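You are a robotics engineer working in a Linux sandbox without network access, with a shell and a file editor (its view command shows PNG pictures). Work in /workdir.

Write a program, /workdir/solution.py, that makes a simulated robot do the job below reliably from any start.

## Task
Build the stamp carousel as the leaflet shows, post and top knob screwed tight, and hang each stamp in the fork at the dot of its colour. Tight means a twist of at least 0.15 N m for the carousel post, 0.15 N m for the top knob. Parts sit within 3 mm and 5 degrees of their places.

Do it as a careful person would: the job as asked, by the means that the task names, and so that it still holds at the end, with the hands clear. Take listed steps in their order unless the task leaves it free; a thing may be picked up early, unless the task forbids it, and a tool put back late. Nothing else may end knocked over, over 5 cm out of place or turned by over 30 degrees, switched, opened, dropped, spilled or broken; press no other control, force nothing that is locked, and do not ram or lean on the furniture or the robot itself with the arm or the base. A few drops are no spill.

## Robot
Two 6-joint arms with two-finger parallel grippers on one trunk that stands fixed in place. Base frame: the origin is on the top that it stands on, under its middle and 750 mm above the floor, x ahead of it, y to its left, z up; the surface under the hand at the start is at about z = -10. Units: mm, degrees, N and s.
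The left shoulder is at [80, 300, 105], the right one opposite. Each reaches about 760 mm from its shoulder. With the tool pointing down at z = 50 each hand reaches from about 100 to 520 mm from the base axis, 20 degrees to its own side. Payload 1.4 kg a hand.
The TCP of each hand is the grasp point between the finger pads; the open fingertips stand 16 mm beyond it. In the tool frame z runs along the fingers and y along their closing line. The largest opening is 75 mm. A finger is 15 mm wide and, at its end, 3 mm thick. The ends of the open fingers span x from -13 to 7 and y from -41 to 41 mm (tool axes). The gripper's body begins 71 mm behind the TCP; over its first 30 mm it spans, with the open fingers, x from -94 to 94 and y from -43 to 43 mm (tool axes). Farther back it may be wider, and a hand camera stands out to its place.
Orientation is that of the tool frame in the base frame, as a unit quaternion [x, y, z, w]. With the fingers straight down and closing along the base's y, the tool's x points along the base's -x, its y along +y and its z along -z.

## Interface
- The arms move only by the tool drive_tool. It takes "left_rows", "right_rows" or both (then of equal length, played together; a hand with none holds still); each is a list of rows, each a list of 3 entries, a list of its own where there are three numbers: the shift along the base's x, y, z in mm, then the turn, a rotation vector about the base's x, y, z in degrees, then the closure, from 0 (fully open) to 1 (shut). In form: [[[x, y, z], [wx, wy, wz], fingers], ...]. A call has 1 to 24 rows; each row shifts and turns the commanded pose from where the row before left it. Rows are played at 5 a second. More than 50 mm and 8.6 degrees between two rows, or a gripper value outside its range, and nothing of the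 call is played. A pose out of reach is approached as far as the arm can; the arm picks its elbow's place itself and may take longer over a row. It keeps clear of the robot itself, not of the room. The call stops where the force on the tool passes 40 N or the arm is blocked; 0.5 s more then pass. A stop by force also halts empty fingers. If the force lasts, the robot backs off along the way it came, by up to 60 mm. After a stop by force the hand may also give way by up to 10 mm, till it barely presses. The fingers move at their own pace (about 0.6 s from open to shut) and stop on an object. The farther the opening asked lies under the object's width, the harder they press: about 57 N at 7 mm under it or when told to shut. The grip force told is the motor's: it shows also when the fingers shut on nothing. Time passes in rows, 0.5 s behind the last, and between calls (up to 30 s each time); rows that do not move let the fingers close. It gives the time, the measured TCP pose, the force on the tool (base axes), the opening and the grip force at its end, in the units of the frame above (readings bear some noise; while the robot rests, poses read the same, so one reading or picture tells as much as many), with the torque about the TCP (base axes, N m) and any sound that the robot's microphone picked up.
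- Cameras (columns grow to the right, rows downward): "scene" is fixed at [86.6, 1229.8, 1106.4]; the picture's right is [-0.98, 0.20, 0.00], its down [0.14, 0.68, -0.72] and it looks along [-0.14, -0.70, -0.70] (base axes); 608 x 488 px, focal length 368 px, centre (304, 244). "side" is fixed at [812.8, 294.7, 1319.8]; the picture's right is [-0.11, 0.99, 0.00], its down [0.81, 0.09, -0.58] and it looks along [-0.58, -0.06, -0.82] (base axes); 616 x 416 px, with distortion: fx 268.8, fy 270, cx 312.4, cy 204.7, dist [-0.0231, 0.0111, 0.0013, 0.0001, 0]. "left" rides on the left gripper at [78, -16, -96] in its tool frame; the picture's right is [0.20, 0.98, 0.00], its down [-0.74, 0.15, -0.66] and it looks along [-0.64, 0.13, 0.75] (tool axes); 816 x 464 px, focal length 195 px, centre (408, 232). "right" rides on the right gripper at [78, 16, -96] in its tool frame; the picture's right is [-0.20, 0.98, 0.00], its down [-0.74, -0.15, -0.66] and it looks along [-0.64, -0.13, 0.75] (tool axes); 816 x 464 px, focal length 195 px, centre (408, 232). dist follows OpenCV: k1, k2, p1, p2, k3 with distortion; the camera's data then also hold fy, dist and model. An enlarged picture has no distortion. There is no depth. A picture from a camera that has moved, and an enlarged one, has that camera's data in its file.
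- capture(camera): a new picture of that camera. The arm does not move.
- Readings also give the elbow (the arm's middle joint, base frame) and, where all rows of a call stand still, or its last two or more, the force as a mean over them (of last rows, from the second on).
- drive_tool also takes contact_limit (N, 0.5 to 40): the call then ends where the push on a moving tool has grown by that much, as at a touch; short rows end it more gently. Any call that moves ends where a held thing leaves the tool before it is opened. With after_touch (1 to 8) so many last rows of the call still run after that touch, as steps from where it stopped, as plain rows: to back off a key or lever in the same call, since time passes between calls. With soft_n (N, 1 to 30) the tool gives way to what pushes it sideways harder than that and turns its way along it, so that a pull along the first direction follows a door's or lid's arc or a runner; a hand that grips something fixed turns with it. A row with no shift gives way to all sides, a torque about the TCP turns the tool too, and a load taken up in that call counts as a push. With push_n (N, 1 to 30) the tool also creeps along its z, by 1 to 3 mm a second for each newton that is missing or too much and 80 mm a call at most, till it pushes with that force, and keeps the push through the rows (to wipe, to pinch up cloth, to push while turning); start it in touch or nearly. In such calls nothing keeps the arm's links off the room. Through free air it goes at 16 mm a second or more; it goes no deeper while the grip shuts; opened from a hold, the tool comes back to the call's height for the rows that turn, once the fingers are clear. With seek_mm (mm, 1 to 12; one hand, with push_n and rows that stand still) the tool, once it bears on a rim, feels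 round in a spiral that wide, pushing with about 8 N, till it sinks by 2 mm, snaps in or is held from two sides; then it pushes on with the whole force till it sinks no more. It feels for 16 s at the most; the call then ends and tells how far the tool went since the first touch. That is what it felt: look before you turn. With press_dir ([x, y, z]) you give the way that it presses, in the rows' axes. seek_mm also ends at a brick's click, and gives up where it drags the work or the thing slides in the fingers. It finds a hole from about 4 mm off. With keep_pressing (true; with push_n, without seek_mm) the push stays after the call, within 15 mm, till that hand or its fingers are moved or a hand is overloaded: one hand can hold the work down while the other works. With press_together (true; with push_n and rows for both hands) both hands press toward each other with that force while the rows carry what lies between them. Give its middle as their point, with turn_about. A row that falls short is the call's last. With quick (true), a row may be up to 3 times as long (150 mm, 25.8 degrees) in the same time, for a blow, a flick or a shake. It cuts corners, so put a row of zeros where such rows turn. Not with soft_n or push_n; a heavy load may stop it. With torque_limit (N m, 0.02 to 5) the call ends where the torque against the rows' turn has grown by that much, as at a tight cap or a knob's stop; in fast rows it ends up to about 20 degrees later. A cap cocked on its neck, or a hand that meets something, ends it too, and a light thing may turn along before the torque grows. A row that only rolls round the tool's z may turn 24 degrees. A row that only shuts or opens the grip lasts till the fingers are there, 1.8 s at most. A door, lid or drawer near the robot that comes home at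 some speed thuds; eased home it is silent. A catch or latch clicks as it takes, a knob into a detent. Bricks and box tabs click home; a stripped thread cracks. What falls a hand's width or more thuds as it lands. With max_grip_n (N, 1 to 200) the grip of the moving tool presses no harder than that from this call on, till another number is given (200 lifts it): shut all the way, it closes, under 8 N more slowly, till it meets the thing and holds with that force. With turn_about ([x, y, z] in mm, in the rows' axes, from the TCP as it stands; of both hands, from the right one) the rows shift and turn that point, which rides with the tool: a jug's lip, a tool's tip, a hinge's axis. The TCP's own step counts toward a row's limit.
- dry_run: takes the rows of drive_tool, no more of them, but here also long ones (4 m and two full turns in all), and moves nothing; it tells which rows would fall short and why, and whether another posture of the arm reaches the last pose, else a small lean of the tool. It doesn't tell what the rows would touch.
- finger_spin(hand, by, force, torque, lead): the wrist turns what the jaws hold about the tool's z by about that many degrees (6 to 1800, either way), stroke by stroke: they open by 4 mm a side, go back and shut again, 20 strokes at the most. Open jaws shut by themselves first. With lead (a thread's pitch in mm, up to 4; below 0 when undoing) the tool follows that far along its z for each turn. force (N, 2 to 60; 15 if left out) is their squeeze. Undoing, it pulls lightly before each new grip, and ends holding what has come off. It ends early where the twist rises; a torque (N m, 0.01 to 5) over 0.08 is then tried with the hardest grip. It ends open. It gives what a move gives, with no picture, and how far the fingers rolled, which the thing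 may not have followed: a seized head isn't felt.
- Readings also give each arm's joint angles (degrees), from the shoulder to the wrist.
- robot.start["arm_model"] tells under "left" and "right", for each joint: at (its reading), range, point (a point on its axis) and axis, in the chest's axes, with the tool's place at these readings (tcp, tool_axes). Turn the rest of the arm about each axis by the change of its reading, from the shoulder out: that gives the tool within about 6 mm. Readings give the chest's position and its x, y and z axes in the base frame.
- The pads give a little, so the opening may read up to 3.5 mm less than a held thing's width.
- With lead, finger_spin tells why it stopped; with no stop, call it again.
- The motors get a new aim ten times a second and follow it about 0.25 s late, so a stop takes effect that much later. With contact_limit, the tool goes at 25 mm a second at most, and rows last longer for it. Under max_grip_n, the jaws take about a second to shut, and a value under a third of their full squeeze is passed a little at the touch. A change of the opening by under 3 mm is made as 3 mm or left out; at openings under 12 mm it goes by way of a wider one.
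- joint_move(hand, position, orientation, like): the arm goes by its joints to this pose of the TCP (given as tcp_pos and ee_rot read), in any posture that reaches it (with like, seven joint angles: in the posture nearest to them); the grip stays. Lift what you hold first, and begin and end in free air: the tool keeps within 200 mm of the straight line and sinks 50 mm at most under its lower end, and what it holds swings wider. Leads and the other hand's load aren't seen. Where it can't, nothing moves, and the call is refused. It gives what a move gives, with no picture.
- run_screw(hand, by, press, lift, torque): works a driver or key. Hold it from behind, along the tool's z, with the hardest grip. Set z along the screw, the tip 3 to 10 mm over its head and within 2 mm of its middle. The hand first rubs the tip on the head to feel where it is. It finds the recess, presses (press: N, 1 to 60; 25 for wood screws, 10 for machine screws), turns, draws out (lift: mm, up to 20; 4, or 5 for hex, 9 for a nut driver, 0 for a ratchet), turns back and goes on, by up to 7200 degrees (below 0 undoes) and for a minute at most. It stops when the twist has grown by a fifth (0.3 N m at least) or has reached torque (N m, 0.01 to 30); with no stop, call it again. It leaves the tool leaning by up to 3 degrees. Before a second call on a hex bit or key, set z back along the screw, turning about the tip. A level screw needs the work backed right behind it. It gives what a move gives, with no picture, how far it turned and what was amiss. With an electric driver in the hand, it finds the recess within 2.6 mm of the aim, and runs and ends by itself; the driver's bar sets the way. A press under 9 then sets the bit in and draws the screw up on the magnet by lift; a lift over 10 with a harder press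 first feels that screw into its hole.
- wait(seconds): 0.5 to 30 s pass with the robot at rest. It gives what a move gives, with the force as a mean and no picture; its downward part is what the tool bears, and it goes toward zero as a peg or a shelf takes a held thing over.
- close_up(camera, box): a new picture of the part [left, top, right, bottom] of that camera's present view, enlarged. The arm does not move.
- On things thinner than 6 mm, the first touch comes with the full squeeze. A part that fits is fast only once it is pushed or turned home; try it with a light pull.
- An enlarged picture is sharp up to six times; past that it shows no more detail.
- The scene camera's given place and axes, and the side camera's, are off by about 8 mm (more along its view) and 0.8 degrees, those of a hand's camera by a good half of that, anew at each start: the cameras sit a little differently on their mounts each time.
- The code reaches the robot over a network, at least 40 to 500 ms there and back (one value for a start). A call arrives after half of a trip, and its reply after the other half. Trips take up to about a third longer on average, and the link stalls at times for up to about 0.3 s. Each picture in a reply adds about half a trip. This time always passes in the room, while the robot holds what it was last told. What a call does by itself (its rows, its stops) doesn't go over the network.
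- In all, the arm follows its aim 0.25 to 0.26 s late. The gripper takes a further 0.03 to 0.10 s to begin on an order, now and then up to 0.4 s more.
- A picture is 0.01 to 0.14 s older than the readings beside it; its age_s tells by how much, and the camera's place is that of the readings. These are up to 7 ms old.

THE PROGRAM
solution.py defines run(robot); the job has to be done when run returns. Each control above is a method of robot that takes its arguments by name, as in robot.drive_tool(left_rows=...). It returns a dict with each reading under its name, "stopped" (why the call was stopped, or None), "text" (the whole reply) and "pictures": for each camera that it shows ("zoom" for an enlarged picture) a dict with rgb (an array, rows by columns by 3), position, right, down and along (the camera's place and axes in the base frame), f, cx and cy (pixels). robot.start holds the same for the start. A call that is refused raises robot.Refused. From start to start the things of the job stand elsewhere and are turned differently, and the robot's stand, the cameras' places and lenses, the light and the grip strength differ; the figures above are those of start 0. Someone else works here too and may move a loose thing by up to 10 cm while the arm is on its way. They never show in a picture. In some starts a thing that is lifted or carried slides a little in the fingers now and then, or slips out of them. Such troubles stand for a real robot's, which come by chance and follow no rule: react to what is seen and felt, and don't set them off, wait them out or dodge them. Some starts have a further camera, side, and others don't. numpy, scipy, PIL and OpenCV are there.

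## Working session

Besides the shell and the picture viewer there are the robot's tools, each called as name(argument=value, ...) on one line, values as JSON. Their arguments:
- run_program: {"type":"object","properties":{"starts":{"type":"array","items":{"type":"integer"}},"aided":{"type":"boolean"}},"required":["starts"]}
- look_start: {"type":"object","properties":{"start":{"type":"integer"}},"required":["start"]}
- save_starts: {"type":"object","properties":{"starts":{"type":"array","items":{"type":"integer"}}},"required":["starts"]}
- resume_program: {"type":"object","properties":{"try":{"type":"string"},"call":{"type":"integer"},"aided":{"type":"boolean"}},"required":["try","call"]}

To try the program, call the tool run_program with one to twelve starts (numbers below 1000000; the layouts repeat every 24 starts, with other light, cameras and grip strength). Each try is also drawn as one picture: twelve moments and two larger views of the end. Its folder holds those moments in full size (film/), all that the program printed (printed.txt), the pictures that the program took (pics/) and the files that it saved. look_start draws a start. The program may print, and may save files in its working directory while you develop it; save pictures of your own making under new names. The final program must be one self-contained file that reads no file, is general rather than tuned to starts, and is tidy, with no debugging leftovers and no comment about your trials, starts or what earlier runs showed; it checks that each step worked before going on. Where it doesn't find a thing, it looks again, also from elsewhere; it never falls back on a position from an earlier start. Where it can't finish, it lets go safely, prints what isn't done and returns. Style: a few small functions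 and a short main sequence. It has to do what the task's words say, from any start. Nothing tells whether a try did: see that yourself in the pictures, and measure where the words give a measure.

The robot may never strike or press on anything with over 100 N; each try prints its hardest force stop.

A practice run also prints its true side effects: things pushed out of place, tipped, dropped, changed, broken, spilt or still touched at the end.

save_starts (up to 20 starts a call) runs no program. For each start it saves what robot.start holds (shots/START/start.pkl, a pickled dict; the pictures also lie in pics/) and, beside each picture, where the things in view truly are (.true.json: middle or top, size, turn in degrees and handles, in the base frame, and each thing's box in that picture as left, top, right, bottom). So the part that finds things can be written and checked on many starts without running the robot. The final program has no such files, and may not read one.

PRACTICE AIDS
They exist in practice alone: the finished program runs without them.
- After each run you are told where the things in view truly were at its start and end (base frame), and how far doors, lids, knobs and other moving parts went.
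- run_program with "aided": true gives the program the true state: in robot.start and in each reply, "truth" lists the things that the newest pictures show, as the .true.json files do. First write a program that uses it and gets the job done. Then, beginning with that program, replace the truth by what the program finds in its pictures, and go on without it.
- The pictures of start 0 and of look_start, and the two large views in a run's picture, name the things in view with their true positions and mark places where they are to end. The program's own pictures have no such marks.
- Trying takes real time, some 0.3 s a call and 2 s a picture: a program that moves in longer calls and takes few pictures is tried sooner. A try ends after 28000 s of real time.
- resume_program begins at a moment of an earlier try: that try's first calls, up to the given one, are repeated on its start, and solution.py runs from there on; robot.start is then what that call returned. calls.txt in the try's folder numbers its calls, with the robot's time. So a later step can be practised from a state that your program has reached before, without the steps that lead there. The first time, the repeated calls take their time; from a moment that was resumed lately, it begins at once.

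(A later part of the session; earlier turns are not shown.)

```bash
cd /workdir && cat src/40_plan.py src/50_survey.py src/55_find.py
```

```text
# ---------------------------------------------------------------- planning

TILTS = np.array([-90, -70, -55, -40, -25, -12, 0, 8, 16, 24, 32, 40, 48, 55, 62, 70, 80, 90, 105, 120])
TURNS = np.arange(0, 360, 15)
LINK_BALLS = [(1, (0, 0, 150), 40), (1, (0, 0, 205), 40), (2, (0, 0, 0), 52), (2, (60, 0, 55), 42),
              (2, (120, 0, 60), 38), (2, (180, 0, 60), 38), (3, (0, 0, 0), 45), (3, (60, 0, 35), 45),
              (4, (0, 0, 0), 42), (5, (45, 0, 0), 40), (6, (45, 0, -118), 20)]


class Cell:
    """The robot's arms and what is known of the things round them."""

    def __init__(self, robot):
        self.arms = [Arm(robot, "left"), Arm(robot, "right")]
        self.parts, self.handled, self.upset = make_parts(), None, False
        self.foot, self.wheel = self.parts["foot"], self.parts["wheel"]
        self.desk, self.boards, self.walls = Board(4000, 4000, np.eye(4)), [], []
        self.fixtures = [pillar([(60, 0), (60, 100)], np.eye(4)),
                         pillar([(34, 0), (34, 150), (50, 150), (50, 800)], turned(EY, -18, 85 * EZ))]
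        for T in pose([(60, 300, 0), (60, -300, 0)]):
            self.fixtures += [Box((-48, -120, 0), (48, 120, 76), T), pillar([(74, 0), (74, 152), (55, 152), (55, 175)], T)]

    def bodies(self, *without):
        placed = [part for part in self.parts.values() if part.T is not None and part not in without]
        return placed + self.fixtures + self.walls + self.boards + [self.desk]

    def stack(self, *kinds):
        return [part for part in self.parts.values() if part.mounted and type(part) in kinds]

    def loose(self):
        return [part for part in self.parts.values() if not part.mounted and part.T is not None]

    def missing(self):
        return [part for part in self.parts.values() if part.T is None]

    def other(self, arm):
        return self.arms[arm is self.arms[0]]


def pillar(profile, T):
    body = Part("pillar", profile)
    body.T = T
    return body


def hand_balls(arm, gap):
    balls = [(*arm.camera[:3, 3] + (10, 0, -11), 23)]
    balls += [(x, y, -84, 18) for x in (-78, -44, -10) for y in (-36, 0, 36)]
    balls += [(x, side * (gap / 2 + 20), -70, 13) for x in (-85, -58, -30, -5) for side in (-1, 1)]
    for z in (14.5, 9, 2, -7, -18, -33, -52):
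        back, front, thick = (np.interp(-z, -FINGER[:, 0], column) for column in FINGER.T[1:])
        balls += [(x, side * (gap + thick) / 2, z, thick / 2) for side in (-1, 1)
                  for x in np.linspace(back + .7 * thick, front - thick / 2, 4)]
    return np.array(balls)


def arm_balls(arm, q, gap=None, load=None):
    """Centres and radii of balls that fill the arm, for each row of angles; finer if given a gap."""
    frames = [arm.mount @ T for T in links(q)]
    centres = np.stack([frames[link][..., :3, :] @ (*at, 1) for link, at, _ in LINK_BALLS], -2)
    radii = np.array([r for _, _, r in LINK_BALLS], float)
    balls = np.array([(-44, 0, -70, 80), (-10, 0, -15, 55)]) if gap is None else hand_balls(arm, gap)
    if load:
        balls = np.vstack([balls, np.insert(apply(load.in_hand, load.outline[::2]), 3, 1, 1)])
    carried = np.insert(balls[:, :3], 3, 1, 1) @ frames[6][..., :3, :].swapaxes(-1, -2)
    return np.concatenate([centres, carried], -2), np.r_[radii, balls[:, 3]]


def berthed(arm, margin):
    centres, radii = arm_balls(arm, arm.berth)
    return Balls(centres, np.maximum(radii, 45) + margin)


def clearance(cell, arm, q, gap, bodies, travelling=False):
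    """The least distance, up to 25 mm, from the arm to the bodies and the other arm, for each row of angles."""
    centres, radii = arm_balls(arm, q, gap, travelling and arm.load)
    room, radii = np.full(centres.shape[:-1], 25.), np.broadcast_to(radii, centres.shape[:-1])
    for body in bodies + [berthed(cell.other(arm), 20)]:
        local = apply(inv(body.T), centres)
        near = norm(local - local.clip(*body.bounds)) < radii + 25
        if near.any():
            distance = body.distance(local[near]) - radii[near]
            room[near] = np.minimum(room[near], distance if travelling else body.leeway * distance + body.give)
    return room.min(-1)


def detours(arm, goal):
    """Paths to the goal angles that rise ever higher and draw in ever more."""
    lifts = grid((0, 10, 22, 45), (0, 15, 35)) @ [(0, 0, -1, 1, 0, 0), (0, -1, 1, 0, 0, 0)]
    for inward in (0, .5, 1):
        for first, second in sorted(((a, b) for a in lifts for b in lifts), key=lambda ab: np.abs(ab).sum()):
            up, over = np.clip([arm.q + first, goal + second], LOWEST, HIGHEST + arm.calibration[0].clip(max=0))
            corners = np.array([arm.q, up, inward * arm.berth + (1 - inward) * (up + over) / 2, over, goal])
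            yield resampled(corners, 48, np.r_[0, np.cumsum(norm(np.diff(corners, axis=0)) + 1e-6)])[1:]


def travel(cell, arm, goal):
    """Takes the arm to the goal angles by the shortest detour that keeps clear."""
    best, other = (np.inf, None), cell.other(arm)
    if abs(other.q - other.berth).max() > 8 and goal is not arm.berth:
        travel(cell, other, other.berth)
    gap, bodies = max(arm.gap, arm.opening), cell.bodies(arm.load)
    ends = np.minimum(clearance(cell, arm, np.array([arm.q, goal]), gap, bodies, True) - 2, 14)
    needed = np.interp(np.arange(48), [0, 9, 38, 47], [ends[0], 14, 14, ends[1]])
    for path in detours(arm, goal):
        lack = (needed - clearance(cell, arm, path, gap, bodies, True)).max()
        if lack < best[0] - .5 or lack <= 0:
            best = lack, path
        if lack <= 0:
            break
    if best[0] > 10:
        raise NoWay("no free way for the arm")
    arm.bias, arm.haven = arm.bias / 2, None
    arm.follow(best[1], .8 if arm.load else 1.)
    arm.haven = arm.tool


def viewpoints(cell, place):
    """Brings an arm to look down at a place, from a new side each time."""
    swing, slant, roll, skew = grid(TURNS[::2], (10, 25, 40, 55), TURNS[::3], (-35, 0, 35)).T
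    back = np.maximum(150, (165 - place[2]) / np.cos(np.radians(slant)))
    tools = turned(EZ, swing, place) @ turned(EY, 180 - slant) @ lifted(turned(EZ, roll), -back) @ turned(EX, skew)
    q = np.array([arm.solve(tools) for arm in cell.arms])
    eyes = np.array([(tools @ arm.camera)[:, :3, 3] for arm in cell.arms])
    sides, screens = unit(eyes - place), [body for body in cell.bodies() if not isinstance(body, Board)]
    costs = 8 * abs(sides[..., 2] - .76) + back / 150 + abs(skew) / 100
    for arm, angles, eye, cost in zip(cell.arms, q, eyes, costs):
        cost += norm(angles - arm.q) / 200 + norm(place - arm.mount[:3, 3]) / 100
        for near in place + 15 * heading(TURNS[::6]):
            cost += 2 * np.any([body.hides(eye, near) for body in screens], 0)
        cramped = clearance(cell, arm, angles, None, cell.bodies(), True) < 14
        cost[cramped | (arm.slack(angles) < 3) | (tools[:, 2, 2] > -.5) | (not arm.ready)] = np.inf
    for _ in range(min(12, np.isfinite(costs).sum())):
        best = np.unravel_index(costs.argmin(), costs.shape)
        with suppress(NoWay):
            travel(cell, cell.arms[best[0]], q[best])
            yield cell.arms[best[0]]
        costs += 3 * (unit(sides[..., :2]) @ unit(sides[best][:2])) ** 2
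        costs[best] = np.inf


def grasp(part, tilt, turn):
    """The tool's pose in a part's frame, tilted about the closing line and turned about the part's axis."""
    cos, sin = np.cos(np.radians(tilt)), abs(np.sin(np.radians(tilt)))
    overlap = 6 - 2 * sin ** 2
    height = part.pinch - 6 + overlap * cos + 5.7 * sin
    return turned(EZ, turn) @ lifted(turned(EY, 180 - tilt), height) @ lifted(np.eye(4), overlap - 16)


def backed(hold, part):
    """A grasp drawn back till the fingers are clear of the part."""
    beyond = (part.height - part.pinch) * hold[..., 2, 2] ** 2 + 14 * hold[..., 2, 0] ** 2
    return hold @ lifted(np.eye(4), -22 - beyond)


def grasp_costs(cell, part, way, shape=None):
    """How awkward each arm, tilt and turn of the grasp is for a part that rests at way[0] and moves along way."""
    grasps, ghost = grasp(part, TILTS[:, None], TURNS), copy.copy(part)
    for top in cell.bodies():
        if isinstance(top, (Board, Leaflet)):
            way = pose(top.T[:3, 2] * max(0, -top.room(apply(way[0], part.outline)).min())) @ way
    tools = np.array([T @ grasps for T in way] + [way[0] @ backed(grasps, part)])
    costs, ghost.T = [], way[0]
    for arm in cell.arms:
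        q = arm.solve(tools)
        spare, room = arm.slack(q).min(0), np.zeros(grasps.shape[:2])
        usable = (spare > 0) & (np.ptp(q[..., 5], axis=0) < 90) & (tools[0, ..., 2, 2] < -.3) & arm.ready
        if usable.any():
            room[usable] = np.minimum(
                clearance(cell, arm, q[[0, -1]][:, usable], part.width + 12, cell.bodies(part) + [shape or ghost]).min(0),
                clearance(cell, arm, q[:-1, usable], part.width, cell.bodies(part)).min(0))
        strain = (TILTS[:, None] / 25) ** 2 + (q[0, ..., 4] / 40) ** 2 + (q[0, ..., 5] / 120) ** 2
        strain = strain + sum(8 * np.exp(-(norm(q[0] - angles) / 35) ** 2) for angles in arm.shunned)
        costs.append(np.where(room > 1.5, strain + 25 / room.clip(1) + 12 / (spare.clip(0) + 1.5), np.inf))
    return np.array(costs)


def clockwise_room(usable):
    """For each grasp, the degrees that it can turn on clockwise."""
    ahead = np.cumprod([np.roll(usable, k, -1) for k in range(len(TURNS))], 0)
    return (ahead.sum(0) - 1) * TURNS[1]


def pairings(taking, leaving):
    """The costs of carrying a part, by the spin about its axis that it is left with, arm, tilt and turn."""
    return np.array([taking + np.roll(leaving, -spin, -1) for spin in range(len(TURNS))])


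def cheapest(cell, *options):
    """Of options, each the costs of pairings and a pose, the cheapest: its pose as spun, arm, tilt and turn."""
    options = [option for option in options if option[0].min() < np.inf]
    if not options:
        raise NoWay("no grasp within reach")
    costs, T = min(options, key=lambda option: option[0].min())
    spin, arm, tilt, turn = np.unravel_index(costs.argmin(), costs.shape)
    return T @ turned(EZ, TURNS[spin]), cell.arms[arm], TILTS[tilt], TURNS[turn]


def lifting(T):
    return [T, lifted(T, 28)]


def open_room(cell, places, part):
    """How far places on the desk are from all that stands or hangs near them, but for one part."""
    things = [body for body in cell.bodies(part) if not isinstance(body, Board)]
    return np.min([body.room(places + z * EZ) for z in (5, 45, 80) for body in things], 0)


def free_spots(cell, part, radius):
    """Level places in the open, well apart from each other; the handiest for a part first."""
    places, foot = grid(np.arange(90, 600, 15), np.arange(-520, 560, 15), [0]), cell.foot.T[:3, 3]
    outside, *rims = (board.beside(places) for board in [cell.desk] + cell.boards)
    places[:, 2] = BOARD * (np.min(rims, 0) < 0)
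    room = open_room(cell, places, part)
    cramped = np.min([norm(places - foot)] + [norm((places - arm.mount[:3, 3])[:, :2]) for arm in cell.arms], 0) < 170
    costs = norm(places - foot) + norm(places - part.middle) / 2 - 3 * room.clip(max=radius + 60) + 300 * cramped
    costs[np.min([room - 16, *np.abs(rims) - 6, -outside - 70], 0) < radius] = np.inf
    while np.isfinite(costs.min()):
        place = places[costs.argmin()]
        costs[norm(places - place) < 55] = np.inf
        yield pose(place)


def laid(part, T, spot):
    """A part's pose when it is turned like T and rests with its middle over a spot."""
    lowest = apply(T, part.outline)[:, 2].min()
    return spot @ pose(-np.r_[apply(T, part.height / 2 * EZ)[:2], lowest]) @ T


# ---------------------------------------------------------------- survey

# Joint angles for looking round with the left hand drawn in; the right arm mirrors them.
LOOKOUTS = np.array([(0, 5, -5, 85, -20, 20), (5, 0, 10, 75, -30, -100), (-20, -10, 20, 75, -25, -110),
                     (-35, 0, 0, 85, -25, -45), (-50, -10, 5, 80, 20, -25), (-60, -5, 5, 85, 5, -15),
                     (-60, 10, 5, 85, 30, 70), (-25, 0, 10, 75, 25, 85), (-10, -10, 15, 80, -10, 15)], float)
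RAISED = LOOKOUTS + (0, -22, -5, 0, 0, 0)
PARKED = np.array([0., -20, 15, 65, 0, 0])


def tour(cell, arm, lookouts):
    """Takes a whole view from each lookout that the arm can get to."""
    for q in lookouts * (1 if arm.name == "left" else (-1, 1, 1, 1, -1, -1)) + arm.calibration[0]:
        if clearance(cell, arm, q, WIDE_OPEN, cell.bodies(), True) > 14:
            with suppress(NoWay):
                travel(cell, arm, q)
                yield View(arm)


def look_round(cell, arm):
    """Calibrates an arm and its camera's colours on the wheel and the foot. Gives the whole views taken."""
    landmarks = {cell.wheel: spot_wheel, cell.foot: spot_foot}
    loose = [body for body in landmarks if body.T is None]
    views, sightings, fingers = [], [], None
    for lookouts in (LOOKOUTS, RAISED):
        for view in tour(cell, arm, lookouts):
            views.append(view)
            fingers = fingers or sight_fingers(arm)
            sightings += filter(None, [sight_landmark(arm, view, *entry) for entry in landmarks.items()])
            calibrate(arm, fingers, sightings, [body for body in loose if body.T is not None])
        if len(sightings) > 3 and all(body.T is not None for body in landmarks):
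            break
    else:
        raise Trouble("cannot make out the wheel and the foot")
    arm.ready, arm.berth = True, PARKED
    for view in views:
        view.locate()
    grey = apply(cell.wheel.T, circle(Wheel.PLATE * EZ, 56, 9)[0])
    gain = 130 / np.ma.median(colours_at(views, grey), (0, 1)).filled(130)
    arm.balance = arm.balance * gain
    for view in views:
        view.image *= gain
    return views


def colours_at(views, places, screens=()):
    """The colour that each view shows at each place, masked where it shows none."""
    pixels = [view.project(places) for view in views]
    hidden = np.array([sample(view.free, uv) < 2 for view, uv in zip(views, pixels)])
    for view, mask in zip(views, hidden):
        for body in screens:
            mask[~mask] = body.hides(places[~mask], view.eye)
    return np.ma.array([sample(view.image, uv) for view, uv in zip(views, pixels)], mask=np.stack(3 * [hidden], -1))


def find_desk(cell, views):
    """Finds the outline of the wooden top. The two edges with most light behind them lie along walls."""
    places = grid(np.arange(-500, 1300, 12), np.arange(-1200, 1200, 12), [0]).reshape(150, 200, 3)
    colours = np.ma.median(colours_at(views, places), 0).filled(0)
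    patches = ndimage.label(ndimage.binary_opening(warmth(colours) > .125, iterations=2))[0]
    wood = patches == np.bincount(patches[patches > 0]).argmax()
    middle, size, turn = cv2.minAreaRect(places[wood][:, :2].astype(np.float32))
    cell.desk = Board(*size, turned(EZ, turn, (*middle, 0)))
    edges = [cell.desk.T @ turned(EZ, 90 * side) @ pose(size[side % 2] / 2 * EX) for side in range(4)]
    behind = grid((25, 40), np.linspace(-.4, .4, 30) * min(size), [0])
    edges.sort(key=lambda edge: np.percentile(np.r_[0, colours_at(views, apply(edge, behind)).compressed()], 20))
    cell.walls = [Box((0, -2000, 0), (500, 2000, 2000), edge) for edge in edges[2:]]


def find_furnishings(cell, views):
    """Finds the boards and the leaflet, which are laid out along the desk, starting from the wheel."""
    layout = cell.wheel.T @ turned(EZ, 90)
    cell.boards = [Board(230, 270, pose((20, -25, 0))), Board(150, 250, pose((475, -40, 0)))]
    leaflet = Leaflet(turned(EX, 63.3, (260, 150, -BOARD)))
    for body, radius in zip(cell.boards + [leaflet], (50, 100, 130)):
        body.T = layout @ body.T
        best = sorted(views, key=lambda view: -len(view.edges(body)[0]))[:4]
        search(body, best, nudged(body.T, grid(*5 * [[0]], np.arange(-15, 16, 3))), radius, 9)
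        fit(body, best, (20, 20, 1, .5, .5, 5), reach=8)
    cell.fixtures.append(leaflet)


# ---------------------------------------------------------------- finding the small parts

WOOD = 143, 116, 80
CERTAIN = 1.15


def votes(colours, rgb):
    """The share of the views that show a colour, for each place."""
    shown = ~colours.mask[..., 0]
    return sum(likeness(seen, rgb) * sure for seen, sure in zip(colours.data, shown)) / (shown.sum(0) + 1)


def patches(cell, part, places, own, plain):
    """The places of a grid where a part's colour makes a small patch, best on plain ground; the clearest first."""
    ring = abs(norm(grid(*2 * [np.arange(-5, 6)])) - 5).reshape(11, 11, 1) < .6
    own_round, plain_round = (ndimage.convolve(share, ring / ring.sum()) for share in (own, plain))
    strength = (ndimage.gaussian_filter(own, (1, 1, 0)) - own_round) * (plain_round + .25)
    places, strength = places[strength > .06], strength[strength > .06]
    strength *= np.all([body.room(places) > 2 for body in cell.bodies()], 0)
    strength *= (cell.desk.beside(places) < -10) & (norm((places - cell.foot.middle)[:, :2]) > 18)
    if part.lost_at is not None:
        strength *= np.exp(-norm(places - part.lost_at) / 200)
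    while strength.any():
        place = places[strength.argmax()]
        strength[norm(places - place) < 30] = 0
        if list(resting_poses(cell, part, place)):
            yield place


def resting_poses(cell, part, place):
    """For each way that a part may rest with its colour at a place, the poses that it may be swung to."""
    column = np.linspace(place * (1, 1, 0), place, 50)
    ground = column[np.any([body.room(column) <= 0 for body in cell.bodies()], 0)][-1]
    level = ground[2] <= BOARD + 2 and min(abs(board.beside(place)) for board in cell.boards) > 2.2 * part.radius
    for rest in part.rests:
        rest = laid(part, rest, np.eye(4))
        core, propped = apply(rest, part.core), 0 < lean(rest) < 45
        if core[:, 2].min() - 16 < place[2] - ground[2] < core[:, 2].max() + 20 and not (propped and level):
            swings = np.arange(0, 360 if lean(rest) else 180 if isinstance(part, Stamp) else 1, min(12, 600 / part.height))
            yield turned(EZ, swings, ground) @ pose(-core.mean(0) * (1, 1, 0)) @ rest


def likeliest(part, views, poses):
    """The few of the poses that look best in the views, each shifted to where it does."""
    found = [(search(part, views, [T], 12 + part.height / 4, 3, disagree=2), part.T) for T in poses]
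    return [T for _, T in sorted(found, key=itemgetter(0))[-3:]]


def try_pose(part, views, guess, others):
    """Fits a part in each view by itself, from a guess. Gives a score, up to about 2, and the poses."""
    scores, poses, tilt = [], [], 4 if lean(guess) > 1 else .7
    for view in views:
        share = track(part, view, [([guess], 11)], (3, 3, 3, tilt, tilt, 8), others)
        scores.append(share + search(part, [view], [part.T], 0, 1, others) - tilt / 40)
        poses.append(part.T)
    return np.mean(scores), poses[np.argmax(scores)], poses


def label_vote(view, stamp, T):
    """Above zero where a view puts the lettering on the -y side of a stamp at T, below zero on the other."""
    stamp.T = T
    facing = unit(apply(inv(T), view.eye) - 10 * EZ)[1]
    strip = apply(T, grid(np.arange(-13, 13, .5), [10.2 * np.sign(facing)], (8, 10, 12)))
    shade = np.log(sample(view.image, view.project(strip[view.shows(strip, [stamp])])).mean(1) + 12)
    if len(shade) < 60:
        return 0
    lettering = np.clip(np.median(abs(shade[6:] - shade[:-6])) / .04 - 1, -1, 2)
    return -np.sign(facing) * max(0, abs(facing) - .2) * lettering


def examine(cell, part, place):
    """Looks at a place from several sides. Gives how well the part fits what rests there, and in which pose."""
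    ghost, views, others = copy.copy(part), [], cell.loose() + cell.stack(Wheel, Stamp)
    ways, best = list(resting_poses(cell, part, place)), (0, None)
    for arm in islice(viewpoints(cell, place), 4):
        views = views[-1:] + [View(arm, place, 50 + 1.3 * part.height)]
        if len(views) < 2:
            continue
        guesses = [T for poses in ways for T in likeliest(ghost, views, poses)]
        score, T, poses = max((try_pose(ghost, views, T, others) for T in guesses), key=itemgetter(0))
        side = sum(map(label_vote, views, 2 * [ghost], poses)) if isinstance(part, Stamp) else 1
        search(ghost, views, [T @ turned(EZ, 180 * (side < 0))], 10, 2, others, np.arange(-8, 9, 2))
        best = max(best, (score if abs(side) > .05 else min(score, CERTAIN), ghost.T), key=itemgetter(0))
        if not .75 < best[0] <= CERTAIN:
            break
    return best


def find_parts(cell, views):
    """Looks for the small parts whose places are not known; the tall ones first, whose ends look like others."""
    spans = [np.arange(low, high, 5) for low, high in cell.desk.bounds.T[:2].clip(-650, 650)]
    places = apply(cell.desk.T, grid(*spans, (12, 20, 56, 90))).reshape(*map(len, spans), -1, 3)
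    places = places if cell.wheel.mounted else places[:, :, :-1]
    colours = colours_at(views, places, cell.stack(Wheel))
    plain = votes(colours, WOOD)
    plain[..., 3:] = .5
    for part in sorted(cell.missing(), key=lambda part: -part.height):
        best = (.95 if np.ptp(part.rgb) > 40 else 1.04), None
        for place in islice(patches(cell, part, places, votes(colours, part.rgb), plain), 6):
            best = max(best, examine(cell, part, place), key=itemgetter(0))
            if best[0] > CERTAIN:
                break
        part.T = best[1]


def survey(cell):
    """Calibrates the arms that are needed, and finds everything on the desk."""
    views = look_round(cell, cell.arms[0])
    cell.foot.mounted = True
    find_desk(cell, views)
    find_furnishings(cell, views)
    if min(board.T[1, 3] for board in cell.boards) < -150:
        views += look_round(cell, cell.arms[1])
    with suppress(Trouble):
        find_parts(cell, views)
        search_desk(cell)


def search_desk(cell):
    """Looks for missing parts round where they were lost, the carousel and the boards, and from the lookouts."""
    if cell.missing():
        places = [part.lost_at for part in cell.missing() if part.lost_at is not None]
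        places += [body.T[:3, 3] for body in [cell.foot] + cell.boards]
        views = [View(arm) for place in places for arm in islice(viewpoints(cell, place), 3)]
        find_parts(cell, views + [view for arm in cell.arms if arm.ready for view in tour(cell, arm, LOOKOUTS[::2])])
```

```bash
cd /workdir && cat src/60_skills.py src/70_build.py src/80_main.py
```

```text
# ---------------------------------------------------------------- handling

CARRYING_GRIP = 40
END_ON = abs(TILTS + 40) < 20  # grasps in which a stamp's head hides its block from the camera


def close_view(arm, part):
    return View(arm, part.middle, max(2 * part.radius, part.height) + 28)


def spins(part, angles):
    return turned(EZ, [0] if type(part) is Part else angles)


def refit(cell, arm, part):
    """Looks closely at a resting part and corrects its pose."""
    view, others, ghost = close_view(arm, part), cell.bodies(part), copy.copy(part)
    stages = [([part.T], 8), (part.T @ spins(part, np.arange(-18, 19, 6)), 16)]
    if track(ghost, view, stages, (5, 5, 2, 3, 3, 8), others) < .38:
        raise Trouble(f"the {part.name} is not where it was")
    part.T = ghost.T
    if lean(part.T) < 4:
        part.T = aligned(part.T)
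        fit(part, [view], (3, 3, 1, .3, .3, 4), others, 1)


def refit_stack(cell, arm):
    """Corrects the pose of what is built so far. The wheel may have spun, or tipped toward its stamps."""
    stand, wheel = Group(cell.stack(Part)), cell.wheel
    if wheel.mounted:
        group, view = Group(cell.stack(Wheel, Stamp)), View(arm, wheel.middle, 200)
        tilt, others = 3 if isinstance(cell.handled, Stamp) else .25, cell.loose() + cell.stack(Part)
        tips = nudged(aligned(wheel.T), np.c_[np.zeros((9, 3)), np.r_[[0 * EZ], tilt * heading(45 * np.arange(8))]])
        stages = [([wheel.T], 3), (np.vstack(tips[:, None] @ spins(wheel, [-3, 0, 3])), 4),
                  (wheel.T @ spins(wheel, np.arange(-15, 16, 3)), 10)]
    else:
        group, view = stand, View(arm, cell.stack(Part)[:2][-1].middle, 140)
        tilt, others, stages = .25, cell.loose(), [([stand.T], 8), ([stand.T], 16)]
    before = group.T
    if track(group, view, stages, (4, 4, 2, tilt, tilt, 3 if wheel.mounted else .01), others) < .35:
        group.T = before
        raise Trouble("the carousel is not where it was")
    if wheel.mounted:
        stand.T = pose(wheel.T[:3, 3] - before[:3, 3]) @ stand.T


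def measure_load(cell, arm):
    """Looks at how the held part sits in the fingers, where it may have slid, swung or spun."""
    part, view = arm.load, close_view(arm, arm.load)
    swings = view.tool @ turned(EY, np.arange(-16, 17, 4), 10 * EZ) @ pose(-10 * EZ) @ part.in_hand
    spun = spins(part, np.arange(-12, 13, 4))
    stages = [(poses, 8) for poses in ([part.T], part.T @ spun, np.vstack(swings[:, None] @ spun))]
    pads = view.tool @ turned(EX, 90)
    share = track(part, view, stages, (2, 2, .5, 2, 6, 5), cell.stack(Wheel, Stamp), pads, (-1, 0, 1))
    if share < .3 or not arm.pinches(part):
        raise Trouble(f"the {part.name} has slipped")
    part.in_hand = inv(view.tool) @ part.T


def reach_for(cell, arm, part, hold):
    """Brings the open fingers round a part."""
    cell.handled, arm.opening = part, part.width + 16
    travel(cell, arm, arm.solve(part.T @ backed(hold, part)))
    if part.mounted:
        refit_stack(cell, arm)
    else:
        refit(cell, arm, part)
    arm.settle(part.T @ backed(hold, part), 2.5)
    arm.line(part.T @ hold @ pose(-3 * EZ))
    arm.settle(part.T @ hold, 2.2)


def pinch(arm, part, force):
    arm.grip(0, force)
    if not arm.pinches(part):
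        raise Trouble(f"missed the {part.name}")


def clasp(cell, arm, part, hold):
    reach_for(cell, arm, part, hold)
    offset = apply(inv(part.T @ hold), arm.tool[:3, 3])
    pinch(arm, part, CARRYING_GRIP)
    arm.load, part.in_hand, part.mounted = part, inv(hold @ pose(offset * (1, 0, 1))), False


def pick(cell, arm, part, hold):
    clasp(cell, arm, part, hold)
    arm.line(lifting(arm.tool)[-1])
    measure_load(cell, arm)


def hover(arm, T, tolerance=2):
    """Brings the held part to a nearby pose."""
    arm.settle(T @ inv(arm.load.in_hand), tolerance)


def touch_down(arm, goal):
    """Eases the tool down toward a pose till it bears on something. Gives the height that is left."""
    before, left = np.inf, arm.tool[2, 3] - goal[2, 3]
    while -4 < left < before - 3:
        arm.rock(lifted(goal, left - 7))
        before, left = left, arm.tool[2, 3] - goal[2, 3]
    return left


def lower(arm, T, surely=2.7):
    """Lowers the held part, hopping round in a spiral while it may be caught. Tells whether it rests at the pose."""
    goal = T @ inv(arm.load.in_hand)
    left = touch_down(arm, goal)
    for hop in range(1, 8):
        if left < surely:
            break
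        aside = pose(.8 * hop ** .5 * heading(137.5 * hop)) @ goal
        arm.rock(lifted(aside, left + 2))
        left = touch_down(arm, aside)
    margin = max(surely, 2.7)
    return -1.5 * margin < left < margin


def release(arm, part):
    arm.load = None
    arm.grip(part.width + 12)
    arm.haven = part.T @ backed(inv(part.T) @ arm.tool, part)
    arm.line(arm.haven)


def put_down(cell, arm, T):
    part = arm.load
    travel(cell, arm, arm.solve(lifting(T)[-1] @ inv(part.in_hand)))
    with suppress(Trouble):
        measure_load(cell, arm)
    hover(arm, lifted(T, 7), 3)
    lower(arm, T)
    part.T = T
    release(arm, part)
    refit(cell, arm, part)


def aside_options(cell, part, leaving):
    """Poses on free spots, standing or lying, with the costs of taking a part there and on to the grasps of leaving."""
    taking, lying = grasp_costs(cell, part, lifting(part.T)), lean(part.T) > 60
    spots = free_spots(cell, part, max(part.radius, lying * part.height / 2))
    for rank, spot in enumerate(islice(spots, 12 if taking.min() < np.inf else 0)):
        upright = grasp_costs(cell, part, lifting(spot))
        onward = pairings(upright, upright if leaving is None else leaving).min((1, 2, 3), keepdims=True).clip(max=99)
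        onward = onward[-np.arange(len(TURNS))] if isinstance(part, Stamp) and leaving is not None else onward.min()
        yield pairings(taking, upright) + onward + rank / 2, spot
        if lying and rank < 4:
            for T in laid(part, part.T if lean(part.T) < 130 else turned(EX, 90), spot @ turned(EZ, TURNS[::3])):
                there = grasp_costs(cell, part, lifting(T))
                rest = min((pairings(there, upright) + onward).min(), 200) + rank / 2
                yield pairings(taking, there)[:1 if isinstance(part, Stamp) else None] + rest, T


def drag_options(cell, shape, lump):
    """Short ways from the ends and the middle of a shape toward the open, with the costs of dragging it along them."""
    ground = apply(shape.T, shape.outline)[:, 2].min()
    for start in apply(shape.T, np.outer((.2, .5, .85), shape.height * EZ)):
        for step in 25 * heading(TURNS[::2]) + EZ:
            way = pose((*start[:2], ground) + np.outer(range(4), step))
            room = open_room(cell, way[:, :3, 3], lump)
            stretch = min(abs(norm(way[-1, :3, 3] - arm.mount[:3, 3]) - 350) for arm in cell.arms if arm.ready)
            if room.min() >= min(room[0], shape.height / 2):
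                yield grasp_costs(cell, lump, way, shape)[None] + stretch / 8 - min(room[-1], 90), way


def drag_out(cell, part):
    """Straddles a part that cannot be grasped as it rests, and drags it a little way by whatever hold that gives."""
    shape = copy.copy(part)
    part.lose()
    for radius in (14, 22, 31):
        lump = Part(part.name, [(radius, 0), (radius, 20)], pinch=9)
        with suppress(NoWay):
            way, arm, tilt, turn = cheapest(cell, *drag_options(cell, shape, lump))
            hold, arm.opening = grasp(lump, tilt, turn), lump.width + 12
            travel(cell, arm, arm.solve(way[0] @ backed(hold, lump)))
            arm.settle(way[0] @ hold, 2.5)
            arm.grip(0, 15)
            arm.line(way[-1] @ hold)
            lump.T, part.lost_at = way[-1], way[-1, :3, 3]
            return release(arm, lump)


def set_aside(cell, part, leaving=None):
    """Stands a part on a free spot, fit for the grasps of leaving; or at least lays it there more handily."""
    try:
        T, arm, tilt, turn = cheapest(cell, *aside_options(cell, part, leaving))
    except NoWay:
        if part is not cell.wheel:
            drag_out(cell, part)
        raise
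    pick(cell, arm, part, grasp(part, tilt, turn))
    put_down(cell, arm, T)


def clear_round(cell, point, radius, *staying):
    for part in cell.loose():
        if part not in staying and norm((part.middle - point)[:2]) < radius + part.radius:
            set_aside(cell, part)


def sight_stack(cell, arm, tool):
    """Looks at the stack from the very pose that the hand will have when its load hides it."""
    travel(cell, arm, arm.solve(tool))
    arm.settle(tool, 4)
    refit_stack(cell, arm)


def fetch(cell, part, way):
    """Carries a part to the far end of its way, changing grasp or arm if it must. Gives the arm and the spin."""
    for relays in range(4):
        leaving = grasp_costs(cell, part, way)
        if np.isinf(leaving.min()):
            break
        if isinstance(part, Stamp):
            leaving[:, END_ON] += 25
        costs = pairings(grasp_costs(cell, part, lifting(part.T)), leaving)[:1 if isinstance(part, Stamp) else None]
        if costs.min() < 24 + 20 * relays:
            spin, arm, tilt, turn = cheapest(cell, (costs, np.eye(4)))
            if part is cell.wheel:
                sight_stack(cell, arm, way[-1] @ spin @ grasp(part, tilt, turn))
            pick(cell, arm, part, grasp(part, tilt, turn))
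            travel(cell, arm, arm.solve(way[-1] @ spin @ inv(part.in_hand)))
            return arm, spin
        set_aside(cell, part, leaving)
    raise Trouble(f"no way to bring the {part.name} to its place")


# ---------------------------------------------------------------- assembly

SEATS = {"post": 16, "collar": 68, "wheel": 79, "spacer": 98, "knob": 108}
THREADS = {"post": 4, "knob": 5}
TIGHT, AT_STOP = .15, .36
TIGHTENING_TURN = 36
FORK, FORK_APPROACH = 67.8, 112


def stack_on(cell, part):
    """Lowers a part over the stud or the post."""
    foot, seat = cell.foot, SEATS[part.name] + THREADS.get(part.name, 0)
    tip = max(apply(below.T, below.height * EZ)[2] for below in cell.stack(Part)) - foot.T[2, 3]
    surely = min(2.7, tip - seat - 3.2) if part.name in THREADS else 5.5
    if part is cell.wheel:
        clear_round(cell, foot.middle, part.radius + 10, part)
    arm, spin = fetch(cell, part, foot.T @ lifted(np.eye(4), [seat, tip + 22]))
    for above in (18, 6, 6, 6):
        measure_load(cell, arm)
        hover(arm, foot.T @ lifted(spin, tip + above))
        if part is not cell.wheel:
            refit_stack(cell, arm)
        if above < 10 and lower(arm, foot.T @ lifted(spin, seat), surely):
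            break
    else:
        raise Trouble(f"the {part.name} does not go down")
    part.T, part.mounted = foot.T @ lifted(spin, seat), True
    release(arm, part)
    return arm


def arc(part, hold, start, end):
    """The tool's poses while it turns a part clockwise from one angle to another."""
    angles = np.linspace(start, end, 25)[1:]
    return part.T @ lifted(turned(EZ, -angles), -angles / 150) @ hold


def tighten(arm, part, hold, start, rubbing):
    """Turns on in small steps, pressing down so that the foot stays put. Gives the twists and the angle reached."""
    twists = []
    pinch(arm, part, 200)
    for end in start + np.arange(4, TIGHTENING_TURN + 1, 4):
        arm.through(arc(part, hold, end - 4, end), press=10)
        twists.append(arm.twist - rubbing)
        if not .07 < max(twists) < AT_STOP:
            break
    arm.follow(arm.q[None], .25)
    return twists, end


def screw(cell, part):
    """Spins a part down with a light grip, which slips at the seat, then tightens it with a firm one."""
    proud = np.clip(part.T[2, 3] - seat(cell, part)[2, 3], 0, THREADS[part.name])
    costs = grasp_costs(cell, part, [lifted(part.T, -proud), part.T])
    room = clockwise_room(costs < max(14, costs.min() + 8)).clip(max=195)
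    costs = np.where(room >= 75, costs / 4 - room / 15, np.inf)
    sweep, (_, arm, tilt, turn) = room.flat[costs.argmin()], cheapest(cell, (costs[None], part.T))
    hold, rubbing, tight_steps = grasp(part, tilt, turn), [], 0
    reach_for(cell, arm, part, hold)
    for _ in range(0, 360 * (THREADS[part.name] + 4), sweep - TIGHTENING_TURN):
        end = sweep - TIGHTENING_TURN * (proud - sweep / 360 < .5)
        pinch(arm, part, max(8, 200 / part.width))
        arm.through(arc(part, hold, 0, end), 1)
        rubbing.append(arm.twist)
        if end < sweep:
            twists, end = tighten(arm, part, hold, end, np.clip(np.median(rubbing), .1, .15))
            tight_steps += sum(twist > TIGHT for twist in twists)
            if tight_steps >= 8 or max(twists) >= AT_STOP:
                part.T = seat(cell, part)
                release(arm, part)
                return arm
        arm.grip(part.width + 14)
        sunk = min(proud, end / 360)
        part.T, proud = lifted(part.T, -sunk), proud - sunk
        arm.through(arc(part, hold, end, 0), 2, quick=True)
        arm.rock(part.T @ hold)
    raise Trouble(f"the {part.name} does not tighten")


def fork(cell, stamp, out=FORK, above=0):
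    """A stamp's pose at the fork of its colour, label outward."""
    facing = cell.wheel.T @ turned(EZ, 45 * list(COLOURS).index(stamp.colour))
    return facing @ turned(EZ, 90, (out, 0, Wheel.PLATE - Stamp.CHIN + above))


def steer(cell, arm, out, above, tolerance):
    """Brings the held stamp, by eye, to a place before its fork or in it, where the wheel hides most of it."""
    stamp, chin = arm.load, pose(Stamp.CHIN * EZ)
    for _ in range(3):
        hover(arm, fork(cell, stamp, out, above))
        refit_stack(cell, arm)
        if out > cell.wheel.radius:
            measure_load(cell, arm)
        miss = twist_between(stamp.T @ chin, fork(cell, stamp, out, above) @ chin)
        if norm(miss * (1, 1, .4, .2, .2, .6)) < tolerance:
            break


def hang(cell, stamp):
    """Slides a stamp into its fork; one that hangs there badly is first drawn out."""
    way = [fork(cell, stamp), fork(cell, stamp, FORK_APPROACH, 10)]
    clear_round(cell, way[1][:3, 3], stamp.radius + 8, stamp)
    if stamp.mounted:
        _, arm, tilt, turn = cheapest(cell, (grasp_costs(cell, stamp, way)[None], stamp.T))
        clasp(cell, arm, stamp, grasp(stamp, tilt, turn))
        arm.haven = way[1] @ inv(stamp.in_hand)
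        hover(arm, lifted(stamp.T, 8), 3)
    else:
        arm, _ = fetch(cell, stamp, way)
    steer(cell, arm, 102, 10, 2.5)
    steer(cell, arm, FORK + 2, 8, 4)
    steer(cell, arm, FORK, .5, 1.5)
    stamp.T, stamp.mounted = fork(cell, stamp), True
    release(arm, stamp)
    return arm


def seat(cell, part):
    return fork(cell, part) if isinstance(part, Stamp) else cell.foot.T @ pose(SEATS[part.name] * EZ)


def check_seat(cell, arm, part):
    """Looks whether a part is at its place on the carousel. Tells whether it sits well there."""
    place, shown = seat(cell, part), copy.copy(getattr(part, "head", part))
    others = [body for body in cell.stack(Part, Stamp) if body is not part]
    poses = [place, fork(cell, part, FORK + 12)] if isinstance(part, Stamp) else [place]
    view = View(arm, apply(place, shown.core.mean(0)), np.ptp(shown.core) + 40)
    share = track(shown, view, [(poses, 6)], (3, 3, .3, .3, .3, .1), others)
    good = norm((shown.T - place)[:3, 3]) < 2.2
    if share + search(shown, [view], [shown.T], 0, 1, others) < 1.05:
        part.lose()
    else:
        part.T, part.mounted = place if good else shown.T, True
    return part.mounted and good


def install(cell, part):
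    """Puts a part in its place, screws it tight if it has a thread, and checks how it sits."""
    arm = None
    if isinstance(part, Stamp):
        arm = None if part.done else hang(cell, part)
    elif not part.mounted:
        arm = stack_on(cell, part)
    if part.name in THREADS:
        arm = screw(cell, part)
    if arm:
        refit_stack(cell, arm)
        if part is not cell.wheel and not check_seat(cell, arm, part):
            raise Trouble(f"the {part.name} does not sit right")
    part.done = True


# ---------------------------------------------------------------- recovery

def leave_load(cell, arm):
    """Puts the held part down on a free spot, standing or lying as it is held, and as level as the arm allows."""
    part, lying = arm.load, lean(arm.load.T) > 45
    spots = islice(free_spots(cell, part, max(part.radius, lying * part.height / 2)), 20)
    swings = turned(arm.tool[:3, 1], [0, -10, 10, -20, 20]) @ (part.T if lying else aligned(part.T))
    for T, spot in product(swings, spots):
        poses = laid(part, T, spot @ turned(EZ, TURNS))
        q = arm.solve(np.array(lifting(poses)) @ inv(part.in_hand))
        room = np.minimum(arm.slack(q), clearance(cell, arm, q, part.width + 12, cell.bodies(part))).min(0)
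        if room.max() > 3:
            return put_down(cell, arm, poses[np.where(room > 3, norm(q[0] - arm.q), np.inf).argmin()])
    raise Trouble(f"no place to leave the {part.name}")


def free_hand(cell, arm):
    """Draws a hand back into the open, and puts down what it still holds."""
    if arm.load:
        arm.grip(0, CARRYING_GRIP)
        arm.load = arm.load if arm.pinches(arm.load) else None
    if not arm.load and not arm.opening:
        arm.grip(max(arm.gap, cell.handled.width) + 12)
    start = arm.tool
    way_out = 15 * EZ if arm.haven is None else (arm.haven - start)[:3, 3]
    if norm(way_out) > 4:
        arm.haven = None
        with suppress(Trouble):
            arm.line(lifted(start, max(0, way_out[2])))
            arm.line(pose(way_out) @ start)
        arm.command = None
    if arm.load:
        leave_load(cell, arm)


def respot(cell, group, spot, levels):
    """Finds the wheel or the foot again near where it was. Gives the arm that looks at it."""
    before = group.T
    places = before[:3, 3] * (1, 1, 0) + grid(*2 * [np.arange(-140, 141, 4)], levels)
    for arm in islice(viewpoints(cell, before[:3, 3]), 4):
        if spot(group, View(arm), places) > .45:
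            return next(viewpoints(cell, group.T[:3, 3]), arm)
        group.T = before
    raise Trouble(f"cannot find the {group.first.name}")


def relocate(cell):
    """Finds the wheel and the carousel again."""
    wheel, stand = cell.wheel, Group(cell.stack(Part))
    arm = respot(cell, Group([wheel] + cell.stack(Stamp)), spot_wheel, (BOARD / 2, SEATS["wheel"]))
    wheel.mounted = wheel.T[2, 3] > BOARD
    if wheel.mounted:
        stand.T = pose(wheel.T[:3, 3] * (1, 1, 0))
    else:
        refit(cell, arm, wheel)
        arm = respot(cell, stand, spot_foot, [0])
    refit_stack(cell, arm)


def inspect(cell, parts):
    """Looks from several sides whether parts are at their places on the carousel."""
    for arm in islice(viewpoints(cell, cell.stack(Part)[-1].middle), 3):
        refit_stack(cell, arm)
        for part in list(parts):
            good = check_seat(cell, arm, part)
            part.done = good and isinstance(part, Stamp)
            if good:
                parts.remove(part)
        if not parts:
            break


def recover(cell, part):
    """Frees the hands, and finds out anew where the carousel and the parts in doubt are."""
    try:
        for arm in cell.arms:
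            free_hand(cell, arm)
    finally:
        for doubtful in {part, cell.handled} - {None, cell.wheel, *(arm.load for arm in cell.arms)}:
            if not doubtful.mounted:
                doubtful.lose()
    relocate(cell)
    inspect(cell, {part, *cell.stack(Stamp)} - {cell.wheel})
    search_desk(cell)
    if part.T is None:
        raise Trouble(f"cannot find the {part.name}")


# ---------------------------------------------------------------- the job

HANGING_ORDER = ["yellow", "green", "blue", "red", "black", "orange", "white", "purple"]
TRIES = 7


def undone(cell):
    names = [*SEATS, *(colour + " stamp" for colour in HANGING_ORDER)]
    return [cell.parts[name] for name in names if not cell.parts[name].done]


def attempt(robot, cell, part):
    """Tries once to install a part. After the last one, it checks that all stamps still hang."""
    try:
        if cell.upset or part.T is None:
            recover(cell, part)
        cell.upset = False
        install(cell, part)
        if not undone(cell):
            inspect(cell, cell.stack(Stamp))
    except (Trouble, robot.Refused) as trouble:
        print(f"Setback with the {part.name}: {trouble}")
        cell.upset, part.done = True, False
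        for arm in cell.arms:
            arm.shunned.append(arm.q)


def build(robot, cell):
    """Installs the parts in their order; a stamp that cannot be hung is passed over."""
    tries = Counter()
    while pending := [part for part in undone(cell) if tries[part] < TRIES or part.name in SEATS]:
        if tries[pending[0]] == TRIES:
            break
        tries[pending[0]] += 1
        attempt(robot, cell, pending[0])


def stand_clear(robot, cell):
    for arm in 2 * cell.arms:
        with suppress(Trouble, robot.Refused):
            free_hand(cell, arm)
            if abs(arm.q - arm.berth).max() > 8:
                travel(cell, arm, arm.berth)


def run(robot):
    cell = Cell(robot)
    try:
        survey(cell)
        build(robot, cell)
    except (Trouble, robot.Refused) as trouble:
        print(f"Cannot begin: {trouble}")
    stand_clear(robot, cell)
    left = ", ".join(part.name for part in undone(cell))
    print(f"Not done: {left}" if left else "The carousel is built and all stamps hang.")
```

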